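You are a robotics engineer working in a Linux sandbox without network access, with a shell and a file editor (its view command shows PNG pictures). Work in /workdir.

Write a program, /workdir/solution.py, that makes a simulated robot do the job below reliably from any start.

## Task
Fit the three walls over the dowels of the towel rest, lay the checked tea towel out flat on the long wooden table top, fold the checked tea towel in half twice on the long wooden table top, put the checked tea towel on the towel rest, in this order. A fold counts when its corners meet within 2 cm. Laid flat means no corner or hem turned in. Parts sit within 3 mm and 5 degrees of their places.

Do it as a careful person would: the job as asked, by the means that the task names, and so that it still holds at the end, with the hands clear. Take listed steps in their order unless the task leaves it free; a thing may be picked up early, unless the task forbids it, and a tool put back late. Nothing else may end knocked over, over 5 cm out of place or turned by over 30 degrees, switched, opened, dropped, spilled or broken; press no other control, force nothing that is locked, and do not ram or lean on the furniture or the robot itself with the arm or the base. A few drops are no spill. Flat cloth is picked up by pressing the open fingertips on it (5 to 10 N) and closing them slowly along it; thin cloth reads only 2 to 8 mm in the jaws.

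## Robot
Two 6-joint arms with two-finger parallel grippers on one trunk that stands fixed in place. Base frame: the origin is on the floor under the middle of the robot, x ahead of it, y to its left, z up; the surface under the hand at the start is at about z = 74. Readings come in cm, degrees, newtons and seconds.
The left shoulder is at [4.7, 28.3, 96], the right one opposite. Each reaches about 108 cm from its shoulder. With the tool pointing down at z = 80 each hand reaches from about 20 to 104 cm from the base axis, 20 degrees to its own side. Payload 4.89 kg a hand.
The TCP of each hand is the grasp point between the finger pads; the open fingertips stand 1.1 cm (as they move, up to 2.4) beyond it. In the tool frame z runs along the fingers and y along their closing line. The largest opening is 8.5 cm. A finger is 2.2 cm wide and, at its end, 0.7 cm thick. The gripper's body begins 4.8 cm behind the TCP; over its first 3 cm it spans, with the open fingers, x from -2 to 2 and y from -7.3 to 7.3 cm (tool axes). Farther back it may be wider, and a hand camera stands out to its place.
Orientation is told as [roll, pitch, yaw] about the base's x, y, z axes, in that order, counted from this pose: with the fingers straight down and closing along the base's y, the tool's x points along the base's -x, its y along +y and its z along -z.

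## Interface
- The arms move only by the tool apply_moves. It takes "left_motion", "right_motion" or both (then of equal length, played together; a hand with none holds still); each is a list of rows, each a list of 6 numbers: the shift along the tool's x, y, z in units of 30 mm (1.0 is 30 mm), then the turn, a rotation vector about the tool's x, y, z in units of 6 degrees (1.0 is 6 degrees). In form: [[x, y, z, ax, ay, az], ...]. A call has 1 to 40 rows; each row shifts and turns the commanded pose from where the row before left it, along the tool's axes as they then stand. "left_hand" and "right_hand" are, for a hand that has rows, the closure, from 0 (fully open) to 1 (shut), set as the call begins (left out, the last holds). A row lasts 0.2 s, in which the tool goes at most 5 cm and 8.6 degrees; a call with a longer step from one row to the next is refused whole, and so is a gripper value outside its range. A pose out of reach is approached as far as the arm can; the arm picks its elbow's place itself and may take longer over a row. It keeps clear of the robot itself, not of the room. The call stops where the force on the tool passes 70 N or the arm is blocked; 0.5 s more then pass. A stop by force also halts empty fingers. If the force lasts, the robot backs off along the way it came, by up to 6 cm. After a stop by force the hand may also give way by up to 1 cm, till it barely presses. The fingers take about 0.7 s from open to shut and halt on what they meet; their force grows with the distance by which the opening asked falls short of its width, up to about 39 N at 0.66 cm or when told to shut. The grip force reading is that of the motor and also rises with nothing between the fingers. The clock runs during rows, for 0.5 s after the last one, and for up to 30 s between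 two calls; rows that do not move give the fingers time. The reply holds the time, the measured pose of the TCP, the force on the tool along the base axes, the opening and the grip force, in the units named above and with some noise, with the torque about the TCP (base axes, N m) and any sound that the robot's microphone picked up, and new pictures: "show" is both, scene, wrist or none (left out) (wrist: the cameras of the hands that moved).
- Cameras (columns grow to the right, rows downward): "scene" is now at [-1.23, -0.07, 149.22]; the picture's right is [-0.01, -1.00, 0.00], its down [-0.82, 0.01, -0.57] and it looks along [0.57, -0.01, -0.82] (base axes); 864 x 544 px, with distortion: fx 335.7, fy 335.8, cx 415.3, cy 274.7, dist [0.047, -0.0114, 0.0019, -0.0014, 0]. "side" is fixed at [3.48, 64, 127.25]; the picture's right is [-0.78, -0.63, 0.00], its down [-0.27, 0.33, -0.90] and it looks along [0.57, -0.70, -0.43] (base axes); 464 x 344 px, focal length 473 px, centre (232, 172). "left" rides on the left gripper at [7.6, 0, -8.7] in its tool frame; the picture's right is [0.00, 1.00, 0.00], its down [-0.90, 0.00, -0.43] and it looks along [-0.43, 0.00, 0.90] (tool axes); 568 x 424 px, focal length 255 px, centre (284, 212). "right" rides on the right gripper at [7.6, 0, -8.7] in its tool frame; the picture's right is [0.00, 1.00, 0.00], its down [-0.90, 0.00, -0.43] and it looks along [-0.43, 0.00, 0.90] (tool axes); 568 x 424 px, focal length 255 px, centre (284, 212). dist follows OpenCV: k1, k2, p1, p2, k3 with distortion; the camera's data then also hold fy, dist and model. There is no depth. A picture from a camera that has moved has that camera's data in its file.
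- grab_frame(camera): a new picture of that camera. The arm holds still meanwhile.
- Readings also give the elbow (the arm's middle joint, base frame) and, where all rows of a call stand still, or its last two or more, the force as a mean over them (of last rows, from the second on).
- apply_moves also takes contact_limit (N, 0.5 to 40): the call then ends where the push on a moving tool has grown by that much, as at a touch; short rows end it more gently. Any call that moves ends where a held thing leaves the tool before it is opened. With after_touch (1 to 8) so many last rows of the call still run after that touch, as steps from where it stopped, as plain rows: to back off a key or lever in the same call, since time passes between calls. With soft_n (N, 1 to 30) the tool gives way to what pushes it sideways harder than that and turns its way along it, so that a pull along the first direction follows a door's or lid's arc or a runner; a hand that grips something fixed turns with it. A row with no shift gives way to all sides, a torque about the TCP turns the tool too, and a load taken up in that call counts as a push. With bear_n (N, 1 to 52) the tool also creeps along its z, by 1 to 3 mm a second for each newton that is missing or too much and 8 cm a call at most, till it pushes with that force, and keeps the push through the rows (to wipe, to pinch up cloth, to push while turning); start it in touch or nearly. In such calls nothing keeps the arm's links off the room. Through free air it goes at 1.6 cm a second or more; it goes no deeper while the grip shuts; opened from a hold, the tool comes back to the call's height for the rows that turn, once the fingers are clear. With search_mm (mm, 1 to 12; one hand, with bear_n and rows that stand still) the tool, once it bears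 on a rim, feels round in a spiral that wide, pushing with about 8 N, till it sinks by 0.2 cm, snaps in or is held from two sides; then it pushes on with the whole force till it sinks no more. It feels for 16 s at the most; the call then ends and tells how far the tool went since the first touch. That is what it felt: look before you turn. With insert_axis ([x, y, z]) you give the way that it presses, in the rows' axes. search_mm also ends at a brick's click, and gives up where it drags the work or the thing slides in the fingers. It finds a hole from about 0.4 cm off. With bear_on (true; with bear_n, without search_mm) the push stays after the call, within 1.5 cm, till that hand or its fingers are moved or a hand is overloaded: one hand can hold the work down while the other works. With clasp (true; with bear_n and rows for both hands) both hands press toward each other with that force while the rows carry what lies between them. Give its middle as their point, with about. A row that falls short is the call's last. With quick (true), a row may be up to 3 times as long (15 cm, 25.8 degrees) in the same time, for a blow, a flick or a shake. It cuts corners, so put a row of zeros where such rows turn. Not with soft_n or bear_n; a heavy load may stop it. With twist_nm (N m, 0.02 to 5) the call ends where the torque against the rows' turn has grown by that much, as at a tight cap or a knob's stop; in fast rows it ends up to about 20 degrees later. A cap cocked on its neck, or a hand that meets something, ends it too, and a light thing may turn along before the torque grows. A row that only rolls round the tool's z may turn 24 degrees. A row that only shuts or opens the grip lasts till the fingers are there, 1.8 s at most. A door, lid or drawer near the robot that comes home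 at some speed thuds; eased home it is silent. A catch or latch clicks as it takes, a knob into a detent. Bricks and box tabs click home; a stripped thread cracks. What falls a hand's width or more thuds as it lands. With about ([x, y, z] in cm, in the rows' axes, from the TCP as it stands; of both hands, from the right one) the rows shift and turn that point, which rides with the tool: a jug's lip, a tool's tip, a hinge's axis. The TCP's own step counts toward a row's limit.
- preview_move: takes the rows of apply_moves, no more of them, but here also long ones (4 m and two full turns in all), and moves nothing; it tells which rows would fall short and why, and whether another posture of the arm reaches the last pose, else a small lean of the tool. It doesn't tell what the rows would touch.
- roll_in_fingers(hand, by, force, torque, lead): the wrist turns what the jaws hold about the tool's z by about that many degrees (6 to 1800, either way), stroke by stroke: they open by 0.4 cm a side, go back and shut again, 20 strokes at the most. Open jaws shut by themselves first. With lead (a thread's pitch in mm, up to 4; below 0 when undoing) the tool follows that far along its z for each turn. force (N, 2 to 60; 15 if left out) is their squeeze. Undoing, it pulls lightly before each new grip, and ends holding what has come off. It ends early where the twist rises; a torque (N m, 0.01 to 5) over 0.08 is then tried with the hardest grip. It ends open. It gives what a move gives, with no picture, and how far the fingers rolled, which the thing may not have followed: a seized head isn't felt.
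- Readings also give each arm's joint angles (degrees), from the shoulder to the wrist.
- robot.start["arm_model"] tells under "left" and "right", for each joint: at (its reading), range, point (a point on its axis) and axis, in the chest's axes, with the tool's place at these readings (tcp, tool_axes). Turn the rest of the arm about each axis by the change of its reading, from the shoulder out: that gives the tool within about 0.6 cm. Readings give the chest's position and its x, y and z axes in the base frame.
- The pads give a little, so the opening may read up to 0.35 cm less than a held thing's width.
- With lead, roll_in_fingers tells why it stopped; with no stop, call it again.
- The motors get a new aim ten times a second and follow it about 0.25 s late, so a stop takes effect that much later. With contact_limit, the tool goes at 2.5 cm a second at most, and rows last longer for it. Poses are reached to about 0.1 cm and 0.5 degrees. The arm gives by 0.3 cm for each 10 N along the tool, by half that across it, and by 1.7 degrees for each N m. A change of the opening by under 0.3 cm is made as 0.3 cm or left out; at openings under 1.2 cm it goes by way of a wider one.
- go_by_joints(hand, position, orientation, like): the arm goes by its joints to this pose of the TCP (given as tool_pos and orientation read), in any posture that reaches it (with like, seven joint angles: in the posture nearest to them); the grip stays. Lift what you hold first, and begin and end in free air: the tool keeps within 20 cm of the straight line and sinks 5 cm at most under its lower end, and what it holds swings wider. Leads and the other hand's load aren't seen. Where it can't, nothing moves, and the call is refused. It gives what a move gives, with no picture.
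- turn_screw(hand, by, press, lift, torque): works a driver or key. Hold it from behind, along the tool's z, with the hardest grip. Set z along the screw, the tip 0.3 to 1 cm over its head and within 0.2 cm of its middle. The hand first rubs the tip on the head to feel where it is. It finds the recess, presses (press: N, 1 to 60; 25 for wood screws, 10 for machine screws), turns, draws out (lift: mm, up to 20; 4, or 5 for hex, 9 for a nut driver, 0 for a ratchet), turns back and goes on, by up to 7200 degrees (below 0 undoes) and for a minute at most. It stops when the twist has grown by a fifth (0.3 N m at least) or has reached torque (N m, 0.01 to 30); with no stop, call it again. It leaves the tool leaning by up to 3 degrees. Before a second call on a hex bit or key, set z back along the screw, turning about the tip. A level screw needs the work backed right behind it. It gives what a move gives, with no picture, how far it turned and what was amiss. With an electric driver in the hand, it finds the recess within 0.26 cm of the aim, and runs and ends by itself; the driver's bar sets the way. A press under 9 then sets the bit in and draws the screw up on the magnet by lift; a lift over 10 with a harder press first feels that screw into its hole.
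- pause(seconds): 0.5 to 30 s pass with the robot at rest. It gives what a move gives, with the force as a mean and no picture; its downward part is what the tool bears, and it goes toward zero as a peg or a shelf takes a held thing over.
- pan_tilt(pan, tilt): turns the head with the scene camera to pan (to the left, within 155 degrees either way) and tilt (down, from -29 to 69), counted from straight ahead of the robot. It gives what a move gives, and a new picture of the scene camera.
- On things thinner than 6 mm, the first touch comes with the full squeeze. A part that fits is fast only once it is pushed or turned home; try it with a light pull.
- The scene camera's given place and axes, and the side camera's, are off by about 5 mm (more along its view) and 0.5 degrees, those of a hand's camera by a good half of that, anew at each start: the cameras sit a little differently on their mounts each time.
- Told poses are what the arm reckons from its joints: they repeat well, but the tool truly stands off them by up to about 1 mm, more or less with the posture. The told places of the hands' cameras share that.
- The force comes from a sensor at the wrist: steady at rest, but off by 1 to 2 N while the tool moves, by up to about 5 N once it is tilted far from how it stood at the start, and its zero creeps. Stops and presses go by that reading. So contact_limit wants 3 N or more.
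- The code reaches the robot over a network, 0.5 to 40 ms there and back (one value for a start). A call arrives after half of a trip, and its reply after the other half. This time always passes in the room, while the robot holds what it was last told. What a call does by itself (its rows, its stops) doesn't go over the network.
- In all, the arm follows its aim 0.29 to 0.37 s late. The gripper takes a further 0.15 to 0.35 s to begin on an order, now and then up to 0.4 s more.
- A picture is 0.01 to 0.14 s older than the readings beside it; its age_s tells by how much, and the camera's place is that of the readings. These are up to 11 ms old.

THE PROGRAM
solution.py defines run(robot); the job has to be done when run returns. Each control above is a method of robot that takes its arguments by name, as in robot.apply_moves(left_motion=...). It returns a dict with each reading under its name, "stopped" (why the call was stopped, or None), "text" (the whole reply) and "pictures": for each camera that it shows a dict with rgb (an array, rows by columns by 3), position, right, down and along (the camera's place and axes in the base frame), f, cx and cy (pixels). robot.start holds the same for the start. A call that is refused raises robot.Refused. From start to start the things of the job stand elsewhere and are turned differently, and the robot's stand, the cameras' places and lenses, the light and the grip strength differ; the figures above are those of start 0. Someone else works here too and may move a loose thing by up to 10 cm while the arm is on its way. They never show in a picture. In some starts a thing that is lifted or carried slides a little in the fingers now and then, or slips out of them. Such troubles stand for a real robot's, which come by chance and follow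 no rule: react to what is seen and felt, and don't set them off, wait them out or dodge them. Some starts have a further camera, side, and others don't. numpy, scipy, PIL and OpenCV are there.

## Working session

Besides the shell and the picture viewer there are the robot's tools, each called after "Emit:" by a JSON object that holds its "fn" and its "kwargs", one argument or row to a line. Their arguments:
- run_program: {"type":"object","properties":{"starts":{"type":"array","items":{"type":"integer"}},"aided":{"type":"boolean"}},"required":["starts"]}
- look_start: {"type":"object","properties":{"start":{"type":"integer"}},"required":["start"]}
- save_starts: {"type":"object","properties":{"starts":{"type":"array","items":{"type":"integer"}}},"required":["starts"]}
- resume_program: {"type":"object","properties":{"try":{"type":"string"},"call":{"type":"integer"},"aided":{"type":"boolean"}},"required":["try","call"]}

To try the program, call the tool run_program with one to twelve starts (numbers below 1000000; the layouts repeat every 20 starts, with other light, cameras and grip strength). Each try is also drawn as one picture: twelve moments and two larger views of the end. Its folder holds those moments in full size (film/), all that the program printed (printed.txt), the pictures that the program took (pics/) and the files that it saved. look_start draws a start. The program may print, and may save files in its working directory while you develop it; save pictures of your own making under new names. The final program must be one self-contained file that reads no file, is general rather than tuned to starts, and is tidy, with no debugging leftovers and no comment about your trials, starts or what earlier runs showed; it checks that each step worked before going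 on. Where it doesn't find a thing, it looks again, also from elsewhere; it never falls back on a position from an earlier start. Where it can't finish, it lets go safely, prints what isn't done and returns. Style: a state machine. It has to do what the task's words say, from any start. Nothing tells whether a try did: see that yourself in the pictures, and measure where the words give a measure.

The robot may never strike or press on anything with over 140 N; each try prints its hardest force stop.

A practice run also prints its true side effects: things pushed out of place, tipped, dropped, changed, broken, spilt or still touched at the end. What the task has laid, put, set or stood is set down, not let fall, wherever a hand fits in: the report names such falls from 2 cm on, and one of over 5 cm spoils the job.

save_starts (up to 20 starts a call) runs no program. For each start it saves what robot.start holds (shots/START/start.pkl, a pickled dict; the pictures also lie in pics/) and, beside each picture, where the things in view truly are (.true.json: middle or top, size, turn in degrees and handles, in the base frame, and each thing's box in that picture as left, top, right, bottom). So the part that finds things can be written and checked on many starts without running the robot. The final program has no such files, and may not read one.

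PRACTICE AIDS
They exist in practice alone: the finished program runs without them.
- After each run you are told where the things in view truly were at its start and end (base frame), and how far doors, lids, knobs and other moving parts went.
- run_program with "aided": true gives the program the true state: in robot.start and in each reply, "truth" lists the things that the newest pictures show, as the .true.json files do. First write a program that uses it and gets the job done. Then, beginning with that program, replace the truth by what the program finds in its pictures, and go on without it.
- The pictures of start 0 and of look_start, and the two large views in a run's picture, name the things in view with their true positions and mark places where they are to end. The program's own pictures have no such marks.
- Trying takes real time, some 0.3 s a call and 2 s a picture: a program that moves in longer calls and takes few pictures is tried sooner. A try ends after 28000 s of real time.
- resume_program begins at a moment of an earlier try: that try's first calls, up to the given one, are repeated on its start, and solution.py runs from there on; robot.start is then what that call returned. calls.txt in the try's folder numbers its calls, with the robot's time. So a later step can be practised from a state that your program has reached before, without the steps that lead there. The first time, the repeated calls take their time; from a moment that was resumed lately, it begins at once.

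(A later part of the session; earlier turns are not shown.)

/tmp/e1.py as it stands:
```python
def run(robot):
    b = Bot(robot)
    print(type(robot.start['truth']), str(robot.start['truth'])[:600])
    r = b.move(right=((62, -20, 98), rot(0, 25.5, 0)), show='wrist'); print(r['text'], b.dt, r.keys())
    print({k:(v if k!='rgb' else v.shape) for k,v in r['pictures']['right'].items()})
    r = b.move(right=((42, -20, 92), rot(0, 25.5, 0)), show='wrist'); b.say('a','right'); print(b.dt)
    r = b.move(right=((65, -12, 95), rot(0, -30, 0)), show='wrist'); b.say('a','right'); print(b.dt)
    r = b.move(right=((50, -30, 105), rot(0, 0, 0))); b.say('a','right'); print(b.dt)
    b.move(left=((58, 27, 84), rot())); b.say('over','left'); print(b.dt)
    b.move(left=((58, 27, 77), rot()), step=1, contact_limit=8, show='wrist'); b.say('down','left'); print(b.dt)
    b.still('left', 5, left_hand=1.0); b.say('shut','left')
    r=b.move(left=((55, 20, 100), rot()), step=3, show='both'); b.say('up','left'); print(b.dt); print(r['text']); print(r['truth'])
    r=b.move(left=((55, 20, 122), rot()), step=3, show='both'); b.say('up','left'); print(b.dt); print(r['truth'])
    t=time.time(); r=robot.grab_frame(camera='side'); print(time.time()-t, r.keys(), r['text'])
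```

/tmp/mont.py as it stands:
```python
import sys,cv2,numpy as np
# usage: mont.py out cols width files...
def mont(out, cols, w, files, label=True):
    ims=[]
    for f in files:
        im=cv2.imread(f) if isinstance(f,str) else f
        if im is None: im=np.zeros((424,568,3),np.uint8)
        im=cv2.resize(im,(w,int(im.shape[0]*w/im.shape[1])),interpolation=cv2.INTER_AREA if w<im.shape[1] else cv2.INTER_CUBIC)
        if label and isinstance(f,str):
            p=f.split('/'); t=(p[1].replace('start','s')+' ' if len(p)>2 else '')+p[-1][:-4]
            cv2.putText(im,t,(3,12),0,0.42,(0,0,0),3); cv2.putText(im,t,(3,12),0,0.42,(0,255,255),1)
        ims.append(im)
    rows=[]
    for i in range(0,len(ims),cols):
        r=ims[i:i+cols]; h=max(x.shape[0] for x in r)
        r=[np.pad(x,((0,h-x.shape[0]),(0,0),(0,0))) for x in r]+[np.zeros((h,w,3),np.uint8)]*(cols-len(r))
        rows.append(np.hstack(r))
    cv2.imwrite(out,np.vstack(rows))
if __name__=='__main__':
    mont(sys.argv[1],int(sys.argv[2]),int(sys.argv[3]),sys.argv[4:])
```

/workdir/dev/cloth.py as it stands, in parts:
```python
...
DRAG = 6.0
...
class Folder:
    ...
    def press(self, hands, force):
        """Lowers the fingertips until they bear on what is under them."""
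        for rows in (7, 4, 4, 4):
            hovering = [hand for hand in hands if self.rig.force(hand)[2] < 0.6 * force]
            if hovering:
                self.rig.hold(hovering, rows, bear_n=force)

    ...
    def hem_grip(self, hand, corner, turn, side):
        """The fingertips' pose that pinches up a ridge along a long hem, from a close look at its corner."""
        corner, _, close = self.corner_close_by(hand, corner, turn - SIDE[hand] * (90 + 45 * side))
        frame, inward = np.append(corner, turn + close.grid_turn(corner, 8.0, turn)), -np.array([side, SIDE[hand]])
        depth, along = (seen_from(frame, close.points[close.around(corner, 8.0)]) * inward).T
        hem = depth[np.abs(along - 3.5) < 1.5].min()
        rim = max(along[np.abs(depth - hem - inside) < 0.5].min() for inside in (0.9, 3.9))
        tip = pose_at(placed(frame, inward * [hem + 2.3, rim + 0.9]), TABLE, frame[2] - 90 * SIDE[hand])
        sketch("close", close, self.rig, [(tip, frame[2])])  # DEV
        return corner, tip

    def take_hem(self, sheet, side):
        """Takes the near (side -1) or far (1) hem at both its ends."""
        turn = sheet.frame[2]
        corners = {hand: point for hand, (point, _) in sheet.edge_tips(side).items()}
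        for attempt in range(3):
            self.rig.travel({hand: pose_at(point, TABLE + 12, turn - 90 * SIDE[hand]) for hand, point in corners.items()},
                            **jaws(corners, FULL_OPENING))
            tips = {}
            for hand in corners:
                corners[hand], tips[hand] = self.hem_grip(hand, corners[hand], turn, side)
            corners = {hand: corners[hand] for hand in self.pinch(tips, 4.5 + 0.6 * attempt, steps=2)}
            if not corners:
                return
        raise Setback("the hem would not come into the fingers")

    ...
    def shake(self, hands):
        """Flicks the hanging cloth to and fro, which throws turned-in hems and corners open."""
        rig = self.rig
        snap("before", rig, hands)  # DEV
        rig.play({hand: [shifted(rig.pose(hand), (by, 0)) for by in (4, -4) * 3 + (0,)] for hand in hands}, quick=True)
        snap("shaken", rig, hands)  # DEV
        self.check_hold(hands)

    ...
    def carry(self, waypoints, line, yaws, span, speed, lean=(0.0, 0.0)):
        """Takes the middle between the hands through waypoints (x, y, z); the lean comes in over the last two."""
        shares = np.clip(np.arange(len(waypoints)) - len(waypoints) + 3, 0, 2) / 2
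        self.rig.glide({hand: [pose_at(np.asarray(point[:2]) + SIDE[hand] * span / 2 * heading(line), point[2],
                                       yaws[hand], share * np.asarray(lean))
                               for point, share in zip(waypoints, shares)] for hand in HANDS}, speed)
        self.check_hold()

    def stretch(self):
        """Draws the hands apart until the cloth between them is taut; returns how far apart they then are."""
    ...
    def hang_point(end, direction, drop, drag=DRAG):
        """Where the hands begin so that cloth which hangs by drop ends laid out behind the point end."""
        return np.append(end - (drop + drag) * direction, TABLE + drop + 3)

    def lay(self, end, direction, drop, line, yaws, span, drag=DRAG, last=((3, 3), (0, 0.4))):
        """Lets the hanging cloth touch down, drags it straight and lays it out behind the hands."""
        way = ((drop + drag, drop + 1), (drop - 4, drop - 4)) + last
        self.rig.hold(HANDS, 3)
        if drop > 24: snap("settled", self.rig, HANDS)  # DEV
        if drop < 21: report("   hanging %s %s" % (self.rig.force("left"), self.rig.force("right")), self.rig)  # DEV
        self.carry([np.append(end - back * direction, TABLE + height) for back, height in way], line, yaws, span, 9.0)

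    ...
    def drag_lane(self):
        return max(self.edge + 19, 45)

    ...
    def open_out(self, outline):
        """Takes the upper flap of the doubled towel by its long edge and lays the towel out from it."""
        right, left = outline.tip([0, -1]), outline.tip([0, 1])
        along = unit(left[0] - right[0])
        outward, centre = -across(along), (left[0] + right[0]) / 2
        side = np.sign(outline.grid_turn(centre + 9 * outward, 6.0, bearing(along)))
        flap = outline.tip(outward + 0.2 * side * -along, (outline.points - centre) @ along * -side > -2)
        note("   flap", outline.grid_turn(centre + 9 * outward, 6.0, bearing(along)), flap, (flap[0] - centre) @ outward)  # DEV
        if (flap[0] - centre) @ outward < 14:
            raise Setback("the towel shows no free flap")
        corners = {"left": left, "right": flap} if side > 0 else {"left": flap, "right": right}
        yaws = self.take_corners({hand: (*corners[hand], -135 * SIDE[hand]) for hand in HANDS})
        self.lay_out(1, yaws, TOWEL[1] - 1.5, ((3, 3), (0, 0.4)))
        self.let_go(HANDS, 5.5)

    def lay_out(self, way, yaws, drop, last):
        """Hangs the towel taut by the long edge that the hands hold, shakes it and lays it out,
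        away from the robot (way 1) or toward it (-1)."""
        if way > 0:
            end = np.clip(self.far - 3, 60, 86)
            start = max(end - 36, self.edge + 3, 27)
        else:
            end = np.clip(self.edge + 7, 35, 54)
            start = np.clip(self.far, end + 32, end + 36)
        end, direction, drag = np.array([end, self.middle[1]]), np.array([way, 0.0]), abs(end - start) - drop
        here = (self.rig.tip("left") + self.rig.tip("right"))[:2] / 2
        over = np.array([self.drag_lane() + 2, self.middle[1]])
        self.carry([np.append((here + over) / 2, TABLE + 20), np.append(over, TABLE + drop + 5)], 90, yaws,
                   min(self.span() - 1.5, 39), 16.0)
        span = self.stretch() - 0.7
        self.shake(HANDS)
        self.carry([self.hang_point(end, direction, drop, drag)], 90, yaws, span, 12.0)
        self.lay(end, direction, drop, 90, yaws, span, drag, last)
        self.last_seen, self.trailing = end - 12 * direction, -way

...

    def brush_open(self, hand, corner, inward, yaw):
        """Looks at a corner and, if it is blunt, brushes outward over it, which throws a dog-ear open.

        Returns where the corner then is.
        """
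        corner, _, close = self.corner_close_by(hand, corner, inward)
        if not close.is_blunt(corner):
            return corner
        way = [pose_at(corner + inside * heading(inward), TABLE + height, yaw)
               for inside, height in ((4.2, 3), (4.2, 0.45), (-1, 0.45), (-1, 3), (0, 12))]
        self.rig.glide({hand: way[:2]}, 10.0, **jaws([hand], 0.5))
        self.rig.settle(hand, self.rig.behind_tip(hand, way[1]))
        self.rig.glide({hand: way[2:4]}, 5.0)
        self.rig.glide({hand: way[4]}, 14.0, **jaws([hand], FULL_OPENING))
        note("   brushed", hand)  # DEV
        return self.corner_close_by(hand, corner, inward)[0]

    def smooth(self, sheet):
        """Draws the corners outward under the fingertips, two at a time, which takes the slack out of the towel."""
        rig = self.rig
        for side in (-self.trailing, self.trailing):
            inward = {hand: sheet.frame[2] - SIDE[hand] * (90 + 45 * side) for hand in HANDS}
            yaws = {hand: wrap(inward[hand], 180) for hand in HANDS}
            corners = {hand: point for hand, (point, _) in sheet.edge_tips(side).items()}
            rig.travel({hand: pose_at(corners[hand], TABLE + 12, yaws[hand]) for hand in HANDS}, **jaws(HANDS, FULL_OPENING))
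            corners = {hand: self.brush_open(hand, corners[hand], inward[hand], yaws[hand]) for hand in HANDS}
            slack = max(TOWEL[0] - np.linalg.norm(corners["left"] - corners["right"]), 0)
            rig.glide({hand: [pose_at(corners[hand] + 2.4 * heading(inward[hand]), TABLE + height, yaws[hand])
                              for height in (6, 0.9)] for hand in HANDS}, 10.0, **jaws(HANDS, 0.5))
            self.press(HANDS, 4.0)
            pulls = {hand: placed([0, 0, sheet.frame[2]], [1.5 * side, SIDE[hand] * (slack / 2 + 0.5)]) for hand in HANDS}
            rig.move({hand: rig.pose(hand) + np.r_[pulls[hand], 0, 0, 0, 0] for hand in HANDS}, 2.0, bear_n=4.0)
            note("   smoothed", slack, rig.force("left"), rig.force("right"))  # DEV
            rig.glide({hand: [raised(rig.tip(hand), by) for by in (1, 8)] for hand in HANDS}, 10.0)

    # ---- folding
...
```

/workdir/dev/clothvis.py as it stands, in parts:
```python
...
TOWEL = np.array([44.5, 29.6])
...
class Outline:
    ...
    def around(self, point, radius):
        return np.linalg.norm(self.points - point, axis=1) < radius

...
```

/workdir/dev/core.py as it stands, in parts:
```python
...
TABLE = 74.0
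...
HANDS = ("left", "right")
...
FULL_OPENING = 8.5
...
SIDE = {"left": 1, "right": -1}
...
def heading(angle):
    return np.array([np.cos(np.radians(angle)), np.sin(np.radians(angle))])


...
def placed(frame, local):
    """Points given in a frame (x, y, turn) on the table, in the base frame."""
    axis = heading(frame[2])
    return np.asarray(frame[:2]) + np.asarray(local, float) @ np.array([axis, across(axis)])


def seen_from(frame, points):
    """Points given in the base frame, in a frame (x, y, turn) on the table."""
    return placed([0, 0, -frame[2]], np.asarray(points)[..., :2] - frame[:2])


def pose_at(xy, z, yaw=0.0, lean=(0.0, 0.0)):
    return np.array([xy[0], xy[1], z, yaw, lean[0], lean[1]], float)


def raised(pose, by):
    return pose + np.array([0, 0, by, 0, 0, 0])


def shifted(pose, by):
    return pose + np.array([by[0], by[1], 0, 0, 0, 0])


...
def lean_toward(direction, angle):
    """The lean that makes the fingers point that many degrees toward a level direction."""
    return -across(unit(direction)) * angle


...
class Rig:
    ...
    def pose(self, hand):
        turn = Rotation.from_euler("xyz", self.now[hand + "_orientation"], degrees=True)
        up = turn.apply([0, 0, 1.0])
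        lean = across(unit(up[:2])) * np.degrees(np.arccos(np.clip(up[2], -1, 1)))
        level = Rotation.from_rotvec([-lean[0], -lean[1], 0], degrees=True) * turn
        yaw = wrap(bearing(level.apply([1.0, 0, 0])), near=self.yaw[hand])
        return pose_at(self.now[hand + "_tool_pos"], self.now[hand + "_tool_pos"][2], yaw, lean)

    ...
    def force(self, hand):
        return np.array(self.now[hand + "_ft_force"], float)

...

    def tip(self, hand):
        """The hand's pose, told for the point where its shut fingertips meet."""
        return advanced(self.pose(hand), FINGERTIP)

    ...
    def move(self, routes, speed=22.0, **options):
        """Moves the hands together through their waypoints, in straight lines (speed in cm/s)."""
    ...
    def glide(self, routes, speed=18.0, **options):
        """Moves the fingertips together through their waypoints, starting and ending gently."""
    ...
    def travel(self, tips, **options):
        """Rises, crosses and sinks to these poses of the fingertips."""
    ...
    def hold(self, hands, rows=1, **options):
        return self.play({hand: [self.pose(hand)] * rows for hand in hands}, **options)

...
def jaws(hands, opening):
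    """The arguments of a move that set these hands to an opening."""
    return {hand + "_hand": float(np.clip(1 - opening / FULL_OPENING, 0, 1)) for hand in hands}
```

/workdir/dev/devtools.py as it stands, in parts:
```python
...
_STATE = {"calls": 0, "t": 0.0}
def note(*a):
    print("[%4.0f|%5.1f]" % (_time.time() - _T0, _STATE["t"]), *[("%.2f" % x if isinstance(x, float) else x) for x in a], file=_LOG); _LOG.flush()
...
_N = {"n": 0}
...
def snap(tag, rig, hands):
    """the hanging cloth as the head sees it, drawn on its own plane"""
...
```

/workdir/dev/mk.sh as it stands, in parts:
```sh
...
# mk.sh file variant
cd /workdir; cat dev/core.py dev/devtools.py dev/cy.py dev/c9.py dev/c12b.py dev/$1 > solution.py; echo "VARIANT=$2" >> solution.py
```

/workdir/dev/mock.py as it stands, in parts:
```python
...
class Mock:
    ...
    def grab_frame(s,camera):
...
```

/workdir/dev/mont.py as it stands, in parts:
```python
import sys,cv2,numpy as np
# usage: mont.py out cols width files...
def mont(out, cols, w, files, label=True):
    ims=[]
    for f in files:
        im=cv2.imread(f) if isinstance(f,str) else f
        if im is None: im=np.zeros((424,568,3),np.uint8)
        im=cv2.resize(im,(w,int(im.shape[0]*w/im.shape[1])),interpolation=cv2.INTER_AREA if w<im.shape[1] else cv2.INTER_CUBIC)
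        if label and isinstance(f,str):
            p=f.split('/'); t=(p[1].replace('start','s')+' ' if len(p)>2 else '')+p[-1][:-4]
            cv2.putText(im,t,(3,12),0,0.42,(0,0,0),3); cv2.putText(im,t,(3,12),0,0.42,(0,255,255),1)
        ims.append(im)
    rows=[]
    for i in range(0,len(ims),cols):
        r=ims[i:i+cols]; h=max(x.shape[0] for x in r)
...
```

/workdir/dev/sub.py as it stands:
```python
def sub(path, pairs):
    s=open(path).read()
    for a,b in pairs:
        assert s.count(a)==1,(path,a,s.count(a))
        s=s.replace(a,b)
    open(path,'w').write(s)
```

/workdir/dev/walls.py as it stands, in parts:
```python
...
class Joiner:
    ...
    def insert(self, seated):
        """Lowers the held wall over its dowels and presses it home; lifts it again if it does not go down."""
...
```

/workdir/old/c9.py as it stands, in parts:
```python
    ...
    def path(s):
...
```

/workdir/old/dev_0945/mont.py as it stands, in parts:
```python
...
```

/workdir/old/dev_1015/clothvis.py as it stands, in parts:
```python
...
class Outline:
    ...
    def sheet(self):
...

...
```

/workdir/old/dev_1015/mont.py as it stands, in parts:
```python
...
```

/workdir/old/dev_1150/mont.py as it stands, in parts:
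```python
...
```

View /workdir/v/a.png

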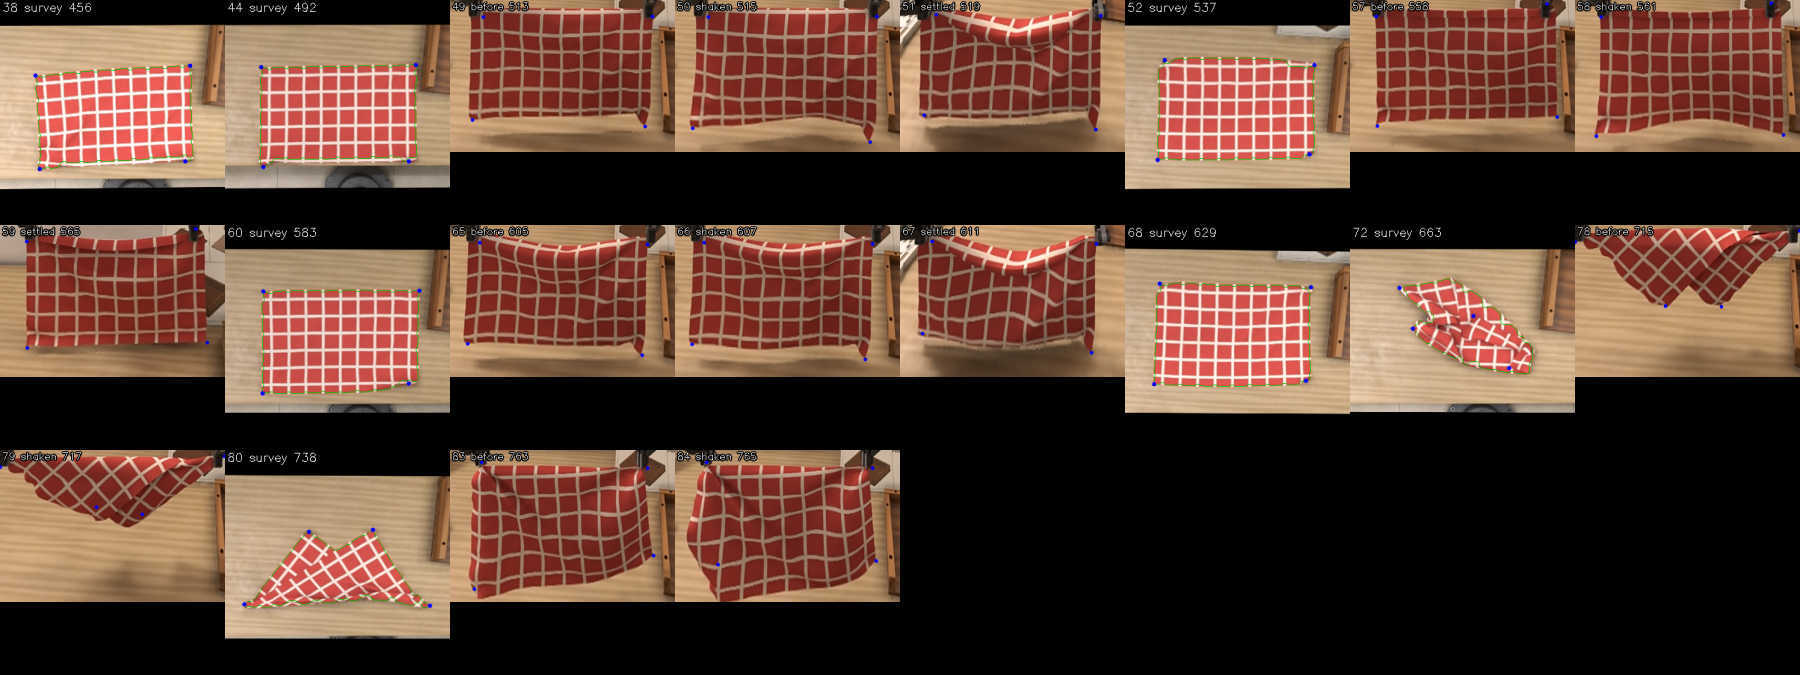

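```bash
cd /workdir && sed -n '/STATE fold_across/,$p' runs/044_start90/log.txt | cut -c1-260; ls runs/044_start90/pics | tail -22 | tr '\n' ' '; sed -n '/STATE fold_across/,$p' runs/044_start97/log.txt | cut -c1-260
```

```text
[1165|510.5] STATE fold_across
[1254|528.9]    pinched 4.40 () [('right', 0.27, 8.3), ('left', 0.23, 31.6)]
[1283|534.2]    hanging [-1.1  0.6  0.5] [ 0.8 -0.3 -1.1] [[83.4, 37.9, 76.8], [82.8, 39.1, 76.5], [54.2, 37.9, 76.8], [54.6, 36.4, 76.6]] 0.06 98.90 gaps [1.4, 1.6, 28.8, 28.6, 29.2, 28.3]
[1325|543.0] STATE survey
[1333|549.1]    seen [[84.1, 27.7, 74.5], [84.0, 28.2, 74.9], [54.6, 28.7, 74.3], [54.7, 28.6, 74.1]] 0.50 76.00 gaps [0.6, 0.2, 29.4, 29.4, 29.5, 29.3]
[1333|549.1] sheet [29.5  21.91] dent 0.98 [69.12 17.57 -0.78] area 629.76
[1333|549.1] STATE check_half
[1333|549.1] STATE fold_along
[1422|566.1]    pinched 4.50 () [('right', 0.53, 6.0)]
[1478|571.5]    tent [[82.3, 20.2, 74.5], [82.4, 20.6, 74.9], [56.7, 20.8, 74.3], [56.6, 20.9, 74.1]] 0.29 89.40 gaps [0.6, 0.2, 25.7, 25.7, 25.6, 25.8]
[1556|579.4]    squeezed 0.42 30.90
[1620|586.0]    hanging [ 0.3  0.3 -0.2] [-0.3 -0.1 -0.8] [[86.7, 30.3, 78.5], [88.4, 29.9, 79.1], [83.2, 30.6, 79.1], [84.0, 30.8, 78.5]] 0.07 93.10 gaps [1.8, 1.0, 2.7, 5.2, 3.6, 4.5]
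[1717|598.0] STATE check_walls
[1731|605.6] inspect [ 80.9  -14.93  84.23] [4, 5, 0, 1, 2, 3] {0, 1, 2} [0.08 0.05 0.05 0.09 0.08 0.06]
[1731|605.6] STATE survey
[1741|612.0]    seen [[72.6, 30.4, 74.8], [72.4, 30.8, 75.2], [71.1, 31.0, 74.1], [72.6, 30.8, 74.1]] 0.27 75.70 gaps [0.6, 1.5, 0.8, 1.7, 1.8, 1.1]
[1741|612.0] sheet [15.05 22.1 ] dent 0.70 [66.11 19.27  5.55] area 321.04
[1741|612.0] STATE check_quarter
[1741|612.0] STATE put_on_rest
[1809|625.0]    pinched 4.50 () [('right', 0.34, 30.7)]
[1867|630.4]    tent [[71.0, 23.6, 74.8], [71.1, 24.0, 75.3], [70.0, 24.8, 74.1], [71.1, 24.0, 74.1]] 0.16 90.00 gaps [0.6, 1.4, 0.8, 1.8, 1.7, 1.2]
[1889|633.3]    squeezed 0.34 30.60
[2007|644.5]    over [[99.2, -6.9, 83.1], [99.7, -6.7, 84.2], [96.8, -6.1, 83.5], [97.3, -7.0, 82.7]] 0.09 97.20 gaps [1.2, 1.3, 1.9, 3.0, 2.6, 2.8]
[2128|655.4] STATE survey
[2143|663.4]    seen [[88.0, -4.1, 75.8], [87.5, -3.8, 76.4], [86.0, -2.8, 75.3], [86.3, -5.8, 75.3]] 0.26 77.20 gaps [0.8, 3.0, 2.5, 2.1, 2.4, 2.6]
[2143|663.4] sheet [15.27 22.39] dent 0.95 [ 80.65 -14.07   2.08] area 326.48
[2143|663.4] STATE check_put
[2143|663.4] STATE check_walls
[2147|665.3] inspect [ 80.92 -14.92  84.23] [1, 3, 4, 5, 0, 2] {0, 1, 2} [0.1  0.06 0.07 0.06 0.05 0.09]
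[2147|665.3] STATE clear_hands
352_left.json 352_left.png 354_right.json 354_right.png 363_left.json 363_left.png 369_scene.json 369_scene.png 377_right.json 377_right.png 380_left.json 380_left.png 382_right.json 382_right.png 391_left.json 391_left.png 398_right.json 398_right.png 406_right.json 406_right.png 408_right.json 408_right.png [2769|770.3] STATE fold_across
[2834|786.2]    pinched 4.40 () [('right', 0.23, 32.9), ('left', 0.27, 9.2)]
[2864|791.5]    hanging [ 0.2  0.8 -1. ] [-0.1 -0.2 -0.8] [[38.5, 19.8, 76.4], [38.7, 18.7, 77.0], [67.8, 17.8, 76.6], [67.4, 21.4, 76.8]] 0.07 98.70 gaps [1.3, 3.6, 28.9, 29.1, 29.4, 28.8]
[2906|800.8] STATE survey
[2912|805.9]    seen [[38.4, 11.1, 74.2], [38.6, 10.5, 74.1], [68.4, 10.4, 74.1], [67.8, 10.7, 75.6]] 0.50 75.60 gaps [0.6, 1.6, 29.4, 29.8, 30.0, 29.2]
[2912|805.9] sheet [29.69 22.22] dent 0.64 [53.29 -0.05  0.  ] area 642.64
[2912|805.9] STATE check_half
[2912|805.9] STATE fold_along
[2949|818.9]    pinched 4.50 () [('right', 0.39, 32.2)]
[2994|824.3]    tent [[40.1, 3.2, 74.2], [40.4, 2.9, 74.1], [66.6, 2.4, 74.1], [66.2, 2.9, 75.5]] 0.31 89.60 gaps [0.4, 1.5, 26.1, 26.2, 26.5, 25.8]
[3072|832.0]    squeezed 0.47 33.00
[3138|839.1]    hanging [ 0.2  0.1 -1. ] [-0.8  1.3 -0.3] [[67.8, 12.8, 78.1], [69.4, 12.1, 77.7], [69.9, 12.6, 77.8], [72.5, 12.5, 79.0]] 0.07 92.40 gaps [1.8, 2.9, 4.8, 0.7, 2.1, 3.4]
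[3231|851.2] STATE give_up
[3240|860.8] STATE clear_hands
```

```bash
cd /workdir && d=runs/044_start90/pics; python3 dev/mont.py v/a.png 3 600 $d/377_right.png $d/380_left.png $d/382_right.png $d/391_left.png $d/398_right.png $d/406_right.png; grep -n "" runs/044_start90/trace.txt | sed -n '/^[0-9]*:61[2-9]\./,$p' | cut -c1-250 | head -40
```

```text
259:612.0 apply_moves [12] {'left_hand': 0.0} l [ 67.38  17.32 117.54   0.1   -0.3    0.2 ] F[0.1 0.1 0.6] w8.51 g0  
260:616.4 apply_moves [19, 19] {'right_hand': 0.0} l [ 57.86  36.54  83.7  -85.08 -44.61  -4.08] F[0.5 1.3 1.6] w8.51 g0 r [60.84  8.76 87.01 95.    0.11 -0.09] F[ 0.1  0.6 -0.2] w8.51 g0  
261:618.3 apply_moves [6] {'right_hand': 0.47058823529411764} r [60.63  8.84 77.65 95.   -0.    0.  ] F[-0.4  0.5 -0.1] w4.52 g0  
262:620.3 apply_moves [7] {'bear_n': 7.0} r [60.73  8.86 76.36 95.    0.14 -0.49] F[ 0.9 -0.6  7.3] w4.56 g1  
263:621.5 apply_moves [1] {'bear_n': 7.0, 'right_hand': 0.7352941176470589} r [60.83  8.91 76.63 94.9   0.46 -0.66] F[2.3 0.7 9. ] w2.36 g2  
264:623.9 apply_moves [1] {'bear_n': 7.0, 'right_hand': 1.0} r [60.71  8.85 76.71 94.9   0.22 -0.18] F[-1.6  0.2  8.4] w0.42 g31  
265:625.0 apply_moves [2] {'right_hand': 1.0} r [60.57  8.84 78.33 94.9  -0.22  0.18] F[ 0.   0.2 -1.7] w0.34 g31  
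266:627.6 apply_moves [10] {} r [ 59.41  14.8   89.86  95.18 -41.23  -9.06] F[ 0.6 -0.2 -1.4] w0.34 g30  
267:630.4 apply_moves [11] {'left_hand': 0.23529411764705888} l [ 58.6   25.28  78.29 -85.   -45.03  -3.94] F[0.6 1.4 1.6] w6.54 g0  
268:631.9 apply_moves [1] {'left_hand': 0.7058823529411764} l [ 58.6   25.28  78.29 -85.   -45.03  -3.94] F[0.8 1.7 1.7] w2.51 g0  
269:633.3 apply_moves [1] {'left_hand': 1.0} l [ 58.6   25.29  78.3  -85.   -45.03  -3.94] F[0.7 1.7 1.9] w0.34 g31  
270:635.7 apply_moves [9, 9] {} l [ 58.77  24.1   89.03 -84.6    0.18   0.22] F[1.1 1.1 0.8] w0.34 g31 r [60.18  8.77 89.83 95.3   0.1   0.01] F[ 0.2  0.2 -0.7] w0.34 g31  
271:638.3 apply_moves [10, 10] {} l [ 70.62  25.31  96.39 -84.6   -0.28  -0.23] F[0.6 0.3 0.3] w0.34 g30 r [72.12  9.92 96.39 95.3   0.09  0.11] F[-0.5  0.1 -0.3] w0.34 g31  
272:643.3 apply_moves [21, 21] {} l [ 94.79 -10.45  95.74 -95.74 -14.71 -34.98] F[ 1.4 -3.1  0.7] w0.34 g30 r [ 94.54 -26.1   96.44  84.67  -0.05  -5.92] F[-0.7  2.7 -0.4] w0.34 g31  
273:644.5 apply_moves [3, 3] {} l [ 94.78 -10.41  95.8  -95.68 -14.88 -34.96] F[ 2.2 -3.1  0.7] w0.34 g30 r [ 94.54 -26.07  96.44  84.67  -0.05  -5.92] F[-0.7  2.7 -0.2] w0.34 g31  
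274:649.0 apply_moves [19, 19] {} l [ 80.44  -9.11  78.71 -95.72  -2.15 -22.5 ] F[ 3.1 -1.5  5.9] w0.42 g31 r [ 78.82 -24.57  78.37  84.28  -2.11 -22.1 ] F[-0.5  1.2 -0.3] w0.34 g31  
275:651.0 apply_moves [7, 7] {} l [ 76.45  -8.88  78.55 -95.56  -2.37 -22.27] F[ 3.9 -0.8  7.7] w0.46 g31 r [ 74.87 -24.27  78.47  83.9   -2.33 -21.78] F[-0.4  0.1 -0.5] w0.34 g31  
276:653.4 apply_moves [1, 1] {'left_hand': 0.5882352941176471, 'right_hand': 0.5882352941176471} l [ 76.38  -8.91  78.76 -95.42  -2.59 -22.96] F[ 1.6 -0.1  1.7] w3.50 g0 r [ 74.87 -24.27  78.44  83.9   -2.33 -21.78] F[-0.3  0.1 -0.7] w3.50 g0  
277:655.4 apply_moves [7, 7] {} l [ 76.21  -9.01  91.91 -96.09   0.78   1.63] F[1.1 0.5 1.1] w3.50 g0 r [ 74.22 -24.18  92.09  83.9   -0.02  -0.2 ] F[-0.2  0.  -1.1] w3.50 g0  
278:659.8 apply_moves [19] {'left_hand': 0.0} l [ 41.84  49.93 108.32   0.4   -0.2   -0.  ] F[ 0.7 -0.1  0.6] w8.51 g0  
279:663.4 apply_moves [15] {'right_hand': 0.0} r [ 79.32 -15.5  117.34   0.1    0.3   -1.8 ] F[ 0.4  0.2 -1.4] w8.51 g0  
280:665.3 apply_moves [6] {'right_hand': 0.0} r [ 81.55 -14.83 103.47  -0.2    0.2   -0.  ] F[-0.2  0.   0.1] w8.51 g0  
281:668.4 apply_moves [12, 12] {'left_hand': 0.0, 'right_hand': 0.0} l [ 42.04  49.94 108.43   0.1   -0.1    0.1 ] F[0.6 0.  0.8] w8.51 g0 r [ 42.   -32.1  108.36  -0.2   -0.    -0.1 ] F[ 0.2  0.3 -0.7] w8.51 g0  
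```

View /workdir/v/a.png

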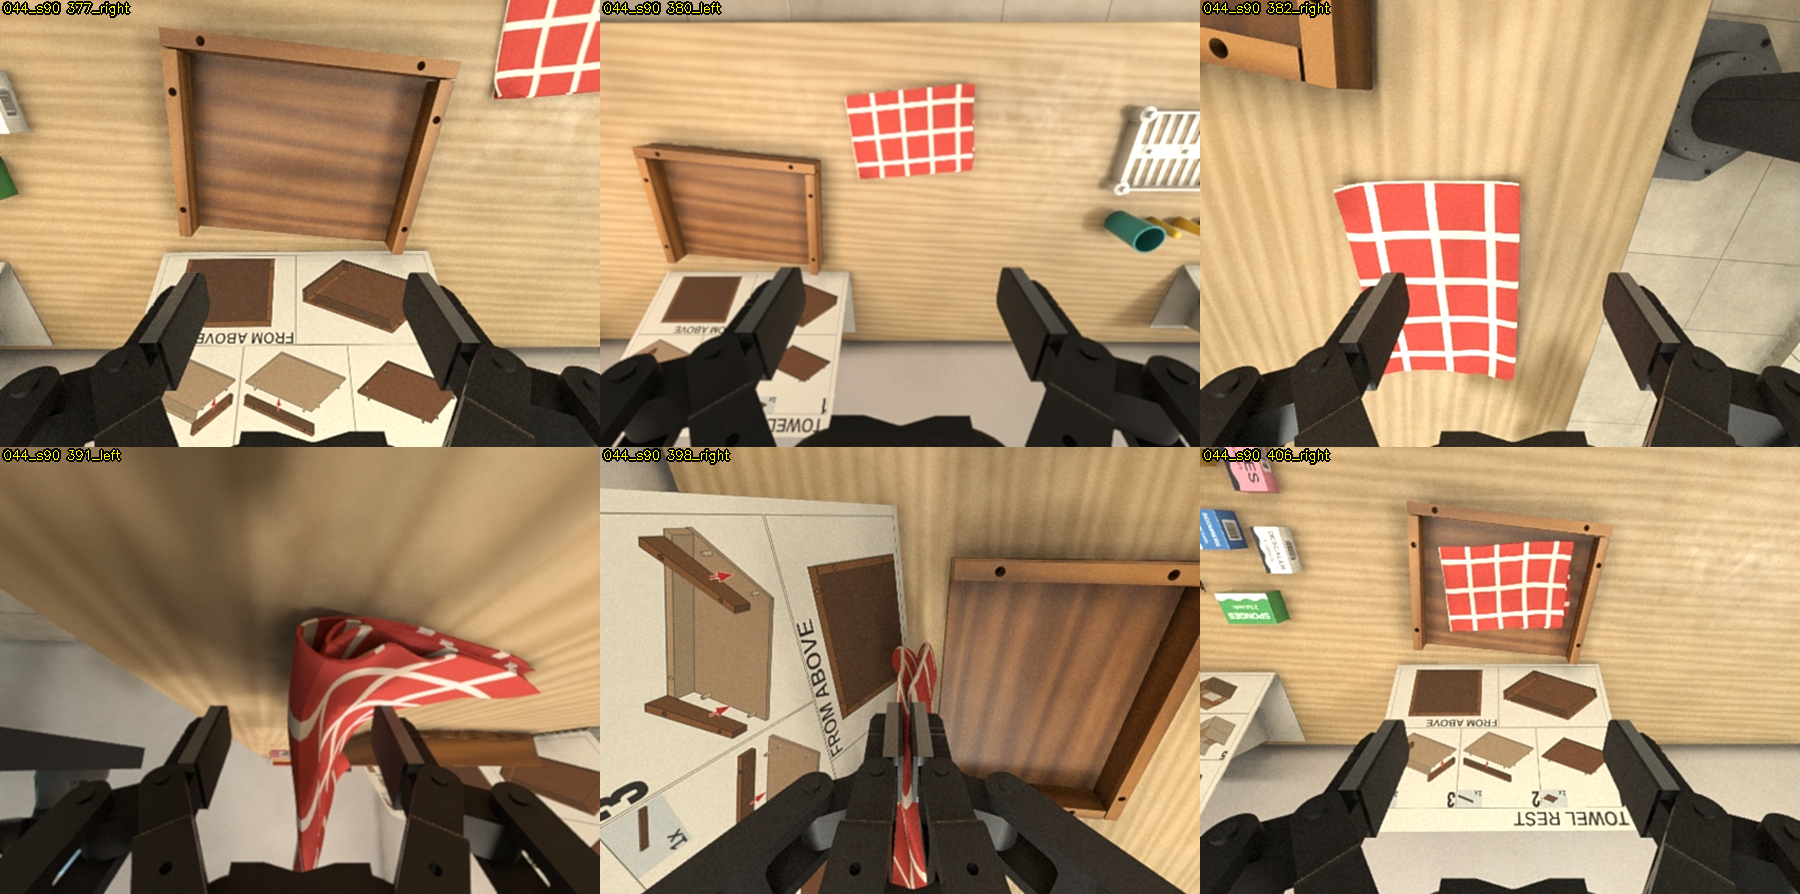

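```bash
cd /workdir
cp -r dev old/dev_1330; cat dev/build.py dev/mock.py | head -100
```

```text
import sys,re
parts=['core','wallvis','walls','clothvis','cloth']
main=sys.argv[1]
src=''.join(open(f'/workdir/dev/{p}.py').read() for p in parts)
if main=='final':
    src+=open('/workdir/dev/job.py').read()
    src=''.join(l for l in src.splitlines(True) if not l.rstrip().endswith('# DEV'))
else:
    src+=open('/workdir/dev/job.py').read() if main.startswith('j') else ''
    src+='\n\n'+open('/workdir/dev/devtools.py').read()+open('/workdir/dev/xlib.py').read()+open(f'/workdir/dev/{main}.py').read()+'\n'+'\n'.join(sys.argv[2:])+'\n'
compile(src,'solution.py','exec')
open('/workdir/solution.py','w').write(src)
"""kinematic mock with a painted towel, to catch python errors and check reach"""
import pickle, sys, numpy as np, cv2
from scipy.spatial.transform import Rotation as R
src=''.join(open(f'/workdir/dev/{p}.py').read() for p in ['core','wallvis','walls','clothvis','cloth'])
exec(compile(src,'all.py','exec'))
np.set_printoptions(precision=1, suppress=True, linewidth=220)
VERB=[False]
def note(*a):
    if VERB[0]: print(*a)
def trace(rig,c,a):
    if VERB[0]: print('   %5.1f'%rig.now['time'],[len(a[k]) for k in a if k.endswith('motion')],rig.tip('left'),rig.tip('right'),{k:v for k,v in a.items() if not k.endswith('motion')})
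import os; os.makedirs('/tmp/mock',exist_ok=True); os.chdir('/tmp/mock'); os.system('rm -f /tmp/mock/sk_*')
_n,_t=note,trace
exec(open('/workdir/dev/devtools.py').read())
note,trace=_n,_t
class Mock:
    class Refused(Exception): pass
    def __init__(s,n):
        s.start=pickle.load(open(f'/workdir/shots/{n}/start.pkl','rb')); s.now=dict(s.start); s.poly=None; s.gridturn=0; s.mind=99
    def axes(s,h): return R.from_euler('xyz',s.now[h+'_orientation'],degrees=True).as_matrix()@TOOL_DOWN
    def apply_moves(s,**a):
        s.now=dict(s.now); s.now['stopped']=None
        n=0
        for h in HANDS:
            if h+'_motion' not in a: continue
            A=s.axes(h); p=np.array(s.now[h+'_tool_pos'],float); rows=a[h+'_motion']; n=len(rows)
            assert 1<=n<=40
            if 'contact_limit' in a and len([k for k in a if k.endswith('motion')])==2: rows=rows[:max(1,int(len(rows)*0.45))]
            for r in rows:
                r=np.array(r); assert np.linalg.norm(r[:3])*3<=(15 if a.get('quick') else 5) and np.linalg.norm(r[3:])*6<=8.6,r
                p=p+A@r[:3]*3; A=A@R.from_rotvec(r[3:]*6,degrees=True).as_matrix()
            s.now[h+'_ft_force']=[0,0,0]
            if 'bear_n' in a: s.now[h+'_ft_force']=[0,0,7]
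            s.now[h+'_tool_pos']=p.tolist(); s.now[h+'_orientation']=R.from_matrix(A@TOOL_DOWN).as_euler('xyz',degrees=True).tolist()
            if h+'_hand' in a: s.now[h+'_grip_width']=max(8.5*(1-a[h+'_hand']),0.3)
        s.now['time']+=0.5+0.2*n
        return s.now
    def grab_frame(s,camera):
        if camera=='scene': pic=dict(s.start['pictures']['scene'])
        else:
            A=s.axes(camera); pic=dict(position=np.array(s.now[camera+'_tool_pos'])+A@CAMERA_IN_TOOL,right=A@[0,1,0],down=A@[-.9026,0,-.4305],along=A@[-.4305,0,.9026],f=255,cx=284,cy=212,rgb=np.zeros((424,568,3),np.uint8))
        v=View(pic); H,W=pic['rgb'].shape[:2]; px=np.dstack(np.meshgrid(np.arange(W),np.arange(H))).reshape(-1,2)
        q=v.on_level(px,74.3); img=np.tile(np.array([200,170,125],np.uint8),(H*W,1))
        m=np.zeros((1000,1000),np.uint8); cv2.fillPoly(m,[np.round((np.array(s.poly)+[0,100])*5).astype(np.int32)],1)
        c=np.clip(np.round((q+[0,100])*5),0,999).astype(int); inside=m[c[:,1],c[:,0]]>0
        l=placed([0,0,-s.gridturn],q-s.poly[0]); white=(np.abs(l%5-2.5)<0.45).any(1)
        img[inside]=[190,50,50]; img[inside&white]=[230,225,220]
        pic['rgb']=img.reshape(H,W,3); return {'pictures':{camera:pic}}
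def rect(c,size,turn=0): return placed([*c,turn],QUADRANTS*np.array(size)/2)
if __name__=='__main__':
    import json
    for n in map(int,sys.argv[1].split(',')):
        VERB[0]=len(sys.argv)>2
        m=Mock(n); rig=Rig(m)
        T=json.load(open(f'/workdir/shots/{n}/pics/000_scene.true.json')); T=T if isinstance(T,list) else T['things']
        t=[t for t in T if t['name']=='towel rest'][0]; rest=np.array([*t['centre'][:2],t['yaw']])
        edge=find_table_edge(View(m.start['pictures']['scene']),rest); f=Folder(rig,rest,edge); print(n,'edge',edge,'middle',f.middle,'rest',rest)
        def stage(name,poly,fn,gt=0):
            m.poly=np.array(poly); m.gridturn=gt; t0=rig.now['time']
            if VERB[0]: print('==',name)
            try: o=f.survey(); fn(o); print('  ',name,'ok %.0f s'%(rig.now['time']-t0))
            except Setback as e: print('  ',name,'SETBACK',e)
        x,y=f.drag_lane(),f.middle[1]
        stage('draw',rect((edge+20,20),(20,25),20),lambda o:f.draw_out(f.handiest_tip(o),2.5))
        stage('diag',[(x,y+18),(x+9,y+6),(x+5,y-12),(x,y-22),(x-7,y-10),(x-8,y+6)],f.lay_diagonal)
        e=f.middle-[15,3]
        stage('open',[e+[0,-26],e+[23,-11],e+[16,0],e+[23,11],e+[0,26]],f.open_out,33)
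        stage('again',rect(f.middle,(30,45),3),lambda o:f.lay_again(Sheet(o)),3)
        stage('again+',rect(f.middle,(30,45),3),lambda o:f.lay_again(Sheet(o)),3)
        f.trailing=-f.trailing
        stage('smooth',rect(f.middle,(29,44),3),lambda o:f.smooth(Sheet(o)),3)
        P=rect(f.middle,(29,44),3); P=np.vstack([P[0]+[0,2.5],P[0]+[2.5,0],P[1:]]); stage('brush',P,lambda o:f.smooth(Sheet(o)),3)
        stage('across',rect(f.middle,(30,45),3),lambda o:f.fold_across(Sheet(o)),3)
        stage('along',rect(f.middle-[0,10],(30,22),2),lambda o:f.fold_along(Sheet(o)),2)
        f.put_down()
        stage('put',rect([max(edge+13,46)+4,f.middle[1]-10] if edge>27 else [55,f.middle[1]],(15,22),2),lambda o:f.put_on_rest(Sheet(o)),2)
```

```bash
cd /workdir && python3 - <<'E'
import sys; sys.path.insert(0,'dev')
from sub import sub
s=open('dev/cloth.py').read()
a=s.index('    def lay_out(self'); b=s.index('    def brush_open(')
new='''    def lay_out(self, way, yaws, drop, ahead, last, lean=(0.0, 0.0)):
        """Hangs the towel taut by the long edge that the hands hold, shakes it and lays it out, away from the robot
        (way 1) or toward it (-1), leaving room for what will lie ahead of the hands. Returns their goal and span."""
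        near = max(self.edge + 3, 27) if way > 0 else max(self.edge + 5, 31)
        far = np.clip(min(self.far, 89), near + TOWEL[1] + 5, near + TOWEL[1] + 10)
        start, hem = (near, far)[::way]
        end, direction = np.array([hem - way * ahead, self.middle[1]]), np.array([way, 0.0])
        drag = abs(end[0] - start) - drop
        here = (self.rig.tip("left") + self.rig.tip("right"))[:2] / 2
        over = np.array([self.drag_lane() + 2, self.middle[1]])
        self.carry([np.append((here + over) / 2, TABLE + 20), np.append(over, TABLE + drop + 5)], 90, yaws,
                   min(self.span() - 1.5, 39), 16.0)
        span = self.stretch() - 0.4
        self.shake(HANDS)
        self.carry([self.hang_point(end, direction, drop, drag)], 90, yaws, span, 12.0)
        self.lay(end, direction, drop, 90, yaws, span, drag, last, lean)
        self.last_seen, self.trailing = end - 10 * direction, -way
        return end, span

    def lay_again(self, sheet, side):
        """Lays the towel out anew from a long edge, and spreads the ridge by which it was held."""
        rig, direction = self.rig, np.array([side, 0.0])
        yaws = {hand: -90.0 * SIDE[hand] for hand in HANDS}
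        angle, over, down, upright = VARIANT[0]
        lean = lean_toward(direction, angle)
        self.take_hem(sheet, side)
        end, span = self.lay_out(side, yaws, TOWEL[1] - 5.4, 7.4, ((8, 8), (over, 4.5)), lean)
        profile("over", rig)  # DEV
        self.carry([np.append(end - down * direction, TABLE + 0.8)], 90, yaws, span, 6.0, lean)
        profile("down", rig)  # DEV
        if angle:
            self.carry([np.append(end - upright * direction, TABLE + 0.7)], 90, yaws, span, 6.0)
            profile("upright", rig)  # DEV
        self.press(HANDS, 4.0)
        rig.hold(HANDS, bear_n=4.0, **jaws(HANDS, 4.6))
        profile("opened", rig)  # DEV
        self.slide({hand: (upright + 3.2) * direction + [0, 0.6 * SIDE[hand]] for hand in HANDS})

    def slide(self, shifts):
        """Draws the cloth under the fingertips along the table, and lifts them off it."""
        rig = self.rig
        rig.move({hand: shifted(rig.pose(hand), shift) for hand, shift in shifts.items()}, 2.5, bear_n=4.0)
        note("   slid", rig.force("left"), rig.force("right"))  # DEV
        rig.glide({hand: [raised(rig.tip(hand), by) for by in (2, 9)] for hand in shifts}, 10.0)

'''
s=s[:a]+new+s[b:]
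open('dev/cloth.py','w').write(s)
sub('dev/cloth.py',[
('''        depth, along = (seen_from(frame, close.points[close.around(corner, 8.0)]) * inward).T
        hem = depth[np.abs(along - 3.5) < 1.5].min()
        rim = max(along[np.abs(depth - hem - inside) < 0.5].min() for inside in (0.9, 3.9))
        tip = pose_at(placed(frame, inward * [hem + 2.3, rim + 0.9]), TABLE, frame[2] - 90 * SIDE[hand])''',
'''        depth, along = (seen_from(frame, close.points[close.around(corner, 10.0)]) * inward).T
        hem = depth[np.abs(along - 3.5) < 1.5].min()
        rim = max(along[np.abs(depth - hem - inside) < 0.5].min() for inside in (2.7, 6.7))
        tip = pose_at(placed(frame, inward * [hem + 4.8, rim + 0.9]), TABLE, frame[2] - 90 * SIDE[hand])'''),
('''self.rig.travel({hand: pose_at(point, TABLE + 12, turn - 90 * SIDE[hand]) for hand, point in corners.items()},
                            **jaws(corners, FULL_OPENING))''',
'''self.rig.travel({hand: pose_at(point - 4 * side * heading(turn), TABLE + 12, turn - 90 * SIDE[hand])
                             for hand, point in corners.items()}, **jaws(corners, FULL_OPENING))'''),
('''drag=DRAG, last=((3, 3), (0, 0.4))):''','''drag=DRAG, last=((3, 3), (0, 0.4)), lean=(0.0, 0.0)):'''),
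('''        self.carry([np.append(end - back * direction, TABLE + height) for back, height in way], line, yaws, span, 9.0)''',
'''        self.carry([np.append(end - back * direction, TABLE + height) for back, height in way], line, yaws, span, 9.0, lean)'''),
('''        if drop > 24: snap("settled", self.rig, HANDS)  # DEV''','''        if drop > 24.1: snap("settled", self.rig, HANDS)  # DEV'''),
('''        snap("before", rig, hands)  # DEV\n''',''),
('''        snap("shaken", rig, hands)  # DEV\n''',''),
('''        self.lay_out(1, yaws, TOWEL[1] - 1.5, ((3, 3), (0, 0.4)))''','''        self.lay_out(1, yaws, TOWEL[1] - 1.0, 2.0, ((3, 3), (0, 0.4)))'''),
('''            rig.glide({hand: [pose_at(corners[hand] + 2.4 * heading(inward[hand]), TABLE + height, yaws[hand])
                              for height in (6, 0.9)] for hand in HANDS}, 10.0, **jaws(HANDS, 0.5))
            self.press(HANDS, 4.0)
            pulls = {hand: placed([0, 0, sheet.frame[2]], [1.5 * side, SIDE[hand] * (slack / 2 + 0.5)]) for hand in HANDS}
            rig.move({hand: rig.pose(hand) + np.r_[pulls[hand], 0, 0, 0, 0] for hand in HANDS}, 2.0, bear_n=4.0)
            note("   smoothed", slack, rig.force("left"), rig.force("right"))  # DEV
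            rig.glide({hand: [raised(rig.tip(hand), by) for by in (1, 8)] for hand in HANDS}, 10.0)
''','''            rig.glide({hand: [pose_at(corners[hand] + 2.4 * heading(inward[hand]), TABLE + height, yaws[hand], leans[hand])
                              for height in (6, 0.9)] for hand in HANDS}, 10.0, **jaws(HANDS, 0.5))
            self.press(HANDS, 4.0)
            note("   smoothed", slack)  # DEV
            self.slide({hand: placed([0, 0, sheet.frame[2]], [1.5 * side, SIDE[hand] * (slack / 2 + 0.5)]) for hand in HANDS})
'''),
('''            rig.travel({hand: pose_at(corners[hand], TABLE + 12, yaws[hand]) for hand in HANDS}, **jaws(HANDS, FULL_OPENING))
            corners = {hand: self.brush_open(hand, corners[hand], inward[hand], yaws[hand]) for hand in HANDS}
''','''            leans = {hand: rig.cramped_lean(hand, corners[hand]) for hand in HANDS}
            rig.travel({hand: pose_at(corners[hand], TABLE + 12, yaws[hand], leans[hand]) for hand in HANDS},
                       **jaws(HANDS, FULL_OPENING))
            corners = {hand: self.brush_open(hand, corners[hand], inward[hand], yaws[hand], leans[hand]) for hand in HANDS}
'''),
('def brush_open(self, hand, corner, inward, yaw):','def brush_open(self, hand, corner, inward, yaw, lean):'),
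('TABLE + height, yaw)\n               for inside','TABLE + height, yaw, lean)\n               for inside'),
])
sub('dev/core.py',[('''    def tip(self, hand):
''','''    def cramped_lean(self, hand, point):
        """The lean that keeps the wrist far enough from the arm's base while the fingers work round a point."""
        inward = self.base[hand][:2] - point
        return lean_toward(inward, np.clip(2.3 * (31.5 - np.linalg.norm(inward)), 0, 25))

    def tip(self, hand):
''')])
E
cat dev/xlib.py; cat >> dev/devtools.py <<'E'
VARIANT = [(40, 2.5, 3.5, 0)]
PROFILE = [False]
def profile(tag, rig):
    if not PROFILE[0]: return
    ims = [rig.robot.grab_frame(camera=h)["pictures"][h]["rgb"][60:330, 134:434, ::-1] for h in HANDS]
    im = np.vstack(ims).copy()
    _N["n"] += 1
    cv2.putText(im, "%d %s %.0f" % (_N["n"], tag, _STATE["t"]), (3, 16), 0, 0.55, (0, 0, 0), 3); cv2.putText(im, "%d %s %.0f" % (_N["n"], tag, _STATE["t"]), (3, 16), 0, 0.55, (255, 255, 255), 1)
    cv2.imwrite("sk_%03d_prof.png" % _N["n"], im)
E
```

```text
def setup(robot, rest=(59.5, -20.5, -85.0), edge=29.1):
    patch_start(robot)
    rig = Rig(robot); f = Folder(rig, np.array(rest), edge)
    return rig, f
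ORDER = {}
def stack(tag, rig, camera="scene", order=None):
    """corner offsets against their mean, top layer first"""
    t = truth_of(rig, camera=camera) or truth_of(rig, camera="left") or truth_of(rig, camera="right")
    if t is None: note(tag, "no truth"); return
    K = np.array(t["own_corners"])[list(order or ORDER["o"])]
    gap = max(np.linalg.norm(a - b) for a in K for b in K)
    note("%-10s" % tag, "mean", K.mean(0).round(1), "dx", (K[:, 0] - K[:, 0].mean()).round(1), "dy", (K[:, 1] - K[:, 1].mean()).round(1), "z", K[:, 2], "MAX %.1f" % gap, "top", t.get("top_z"), "w %.2f %.2f" % (rig.opening("left"), rig.opening("right")))
    return K
def profile(rig, point, tag="prof"):
    rig.travel({"left": pose_at(np.array(point[:2]) + [0, 3], point[2] + 3.0, -90, lean_toward([0, -1], 42))}, **jaws(["left"], 8.5))
    v = rig.look("left"); _N["n"] += 1
    cv2.imwrite("sk_%03d_%s.png" % (_N["n"], tag), cv2.resize(v.rgb[::-1, ::-1, ::-1][90:290, 134:434], None, fx=2, fy=2, interpolation=cv2.INTER_CUBIC))
```

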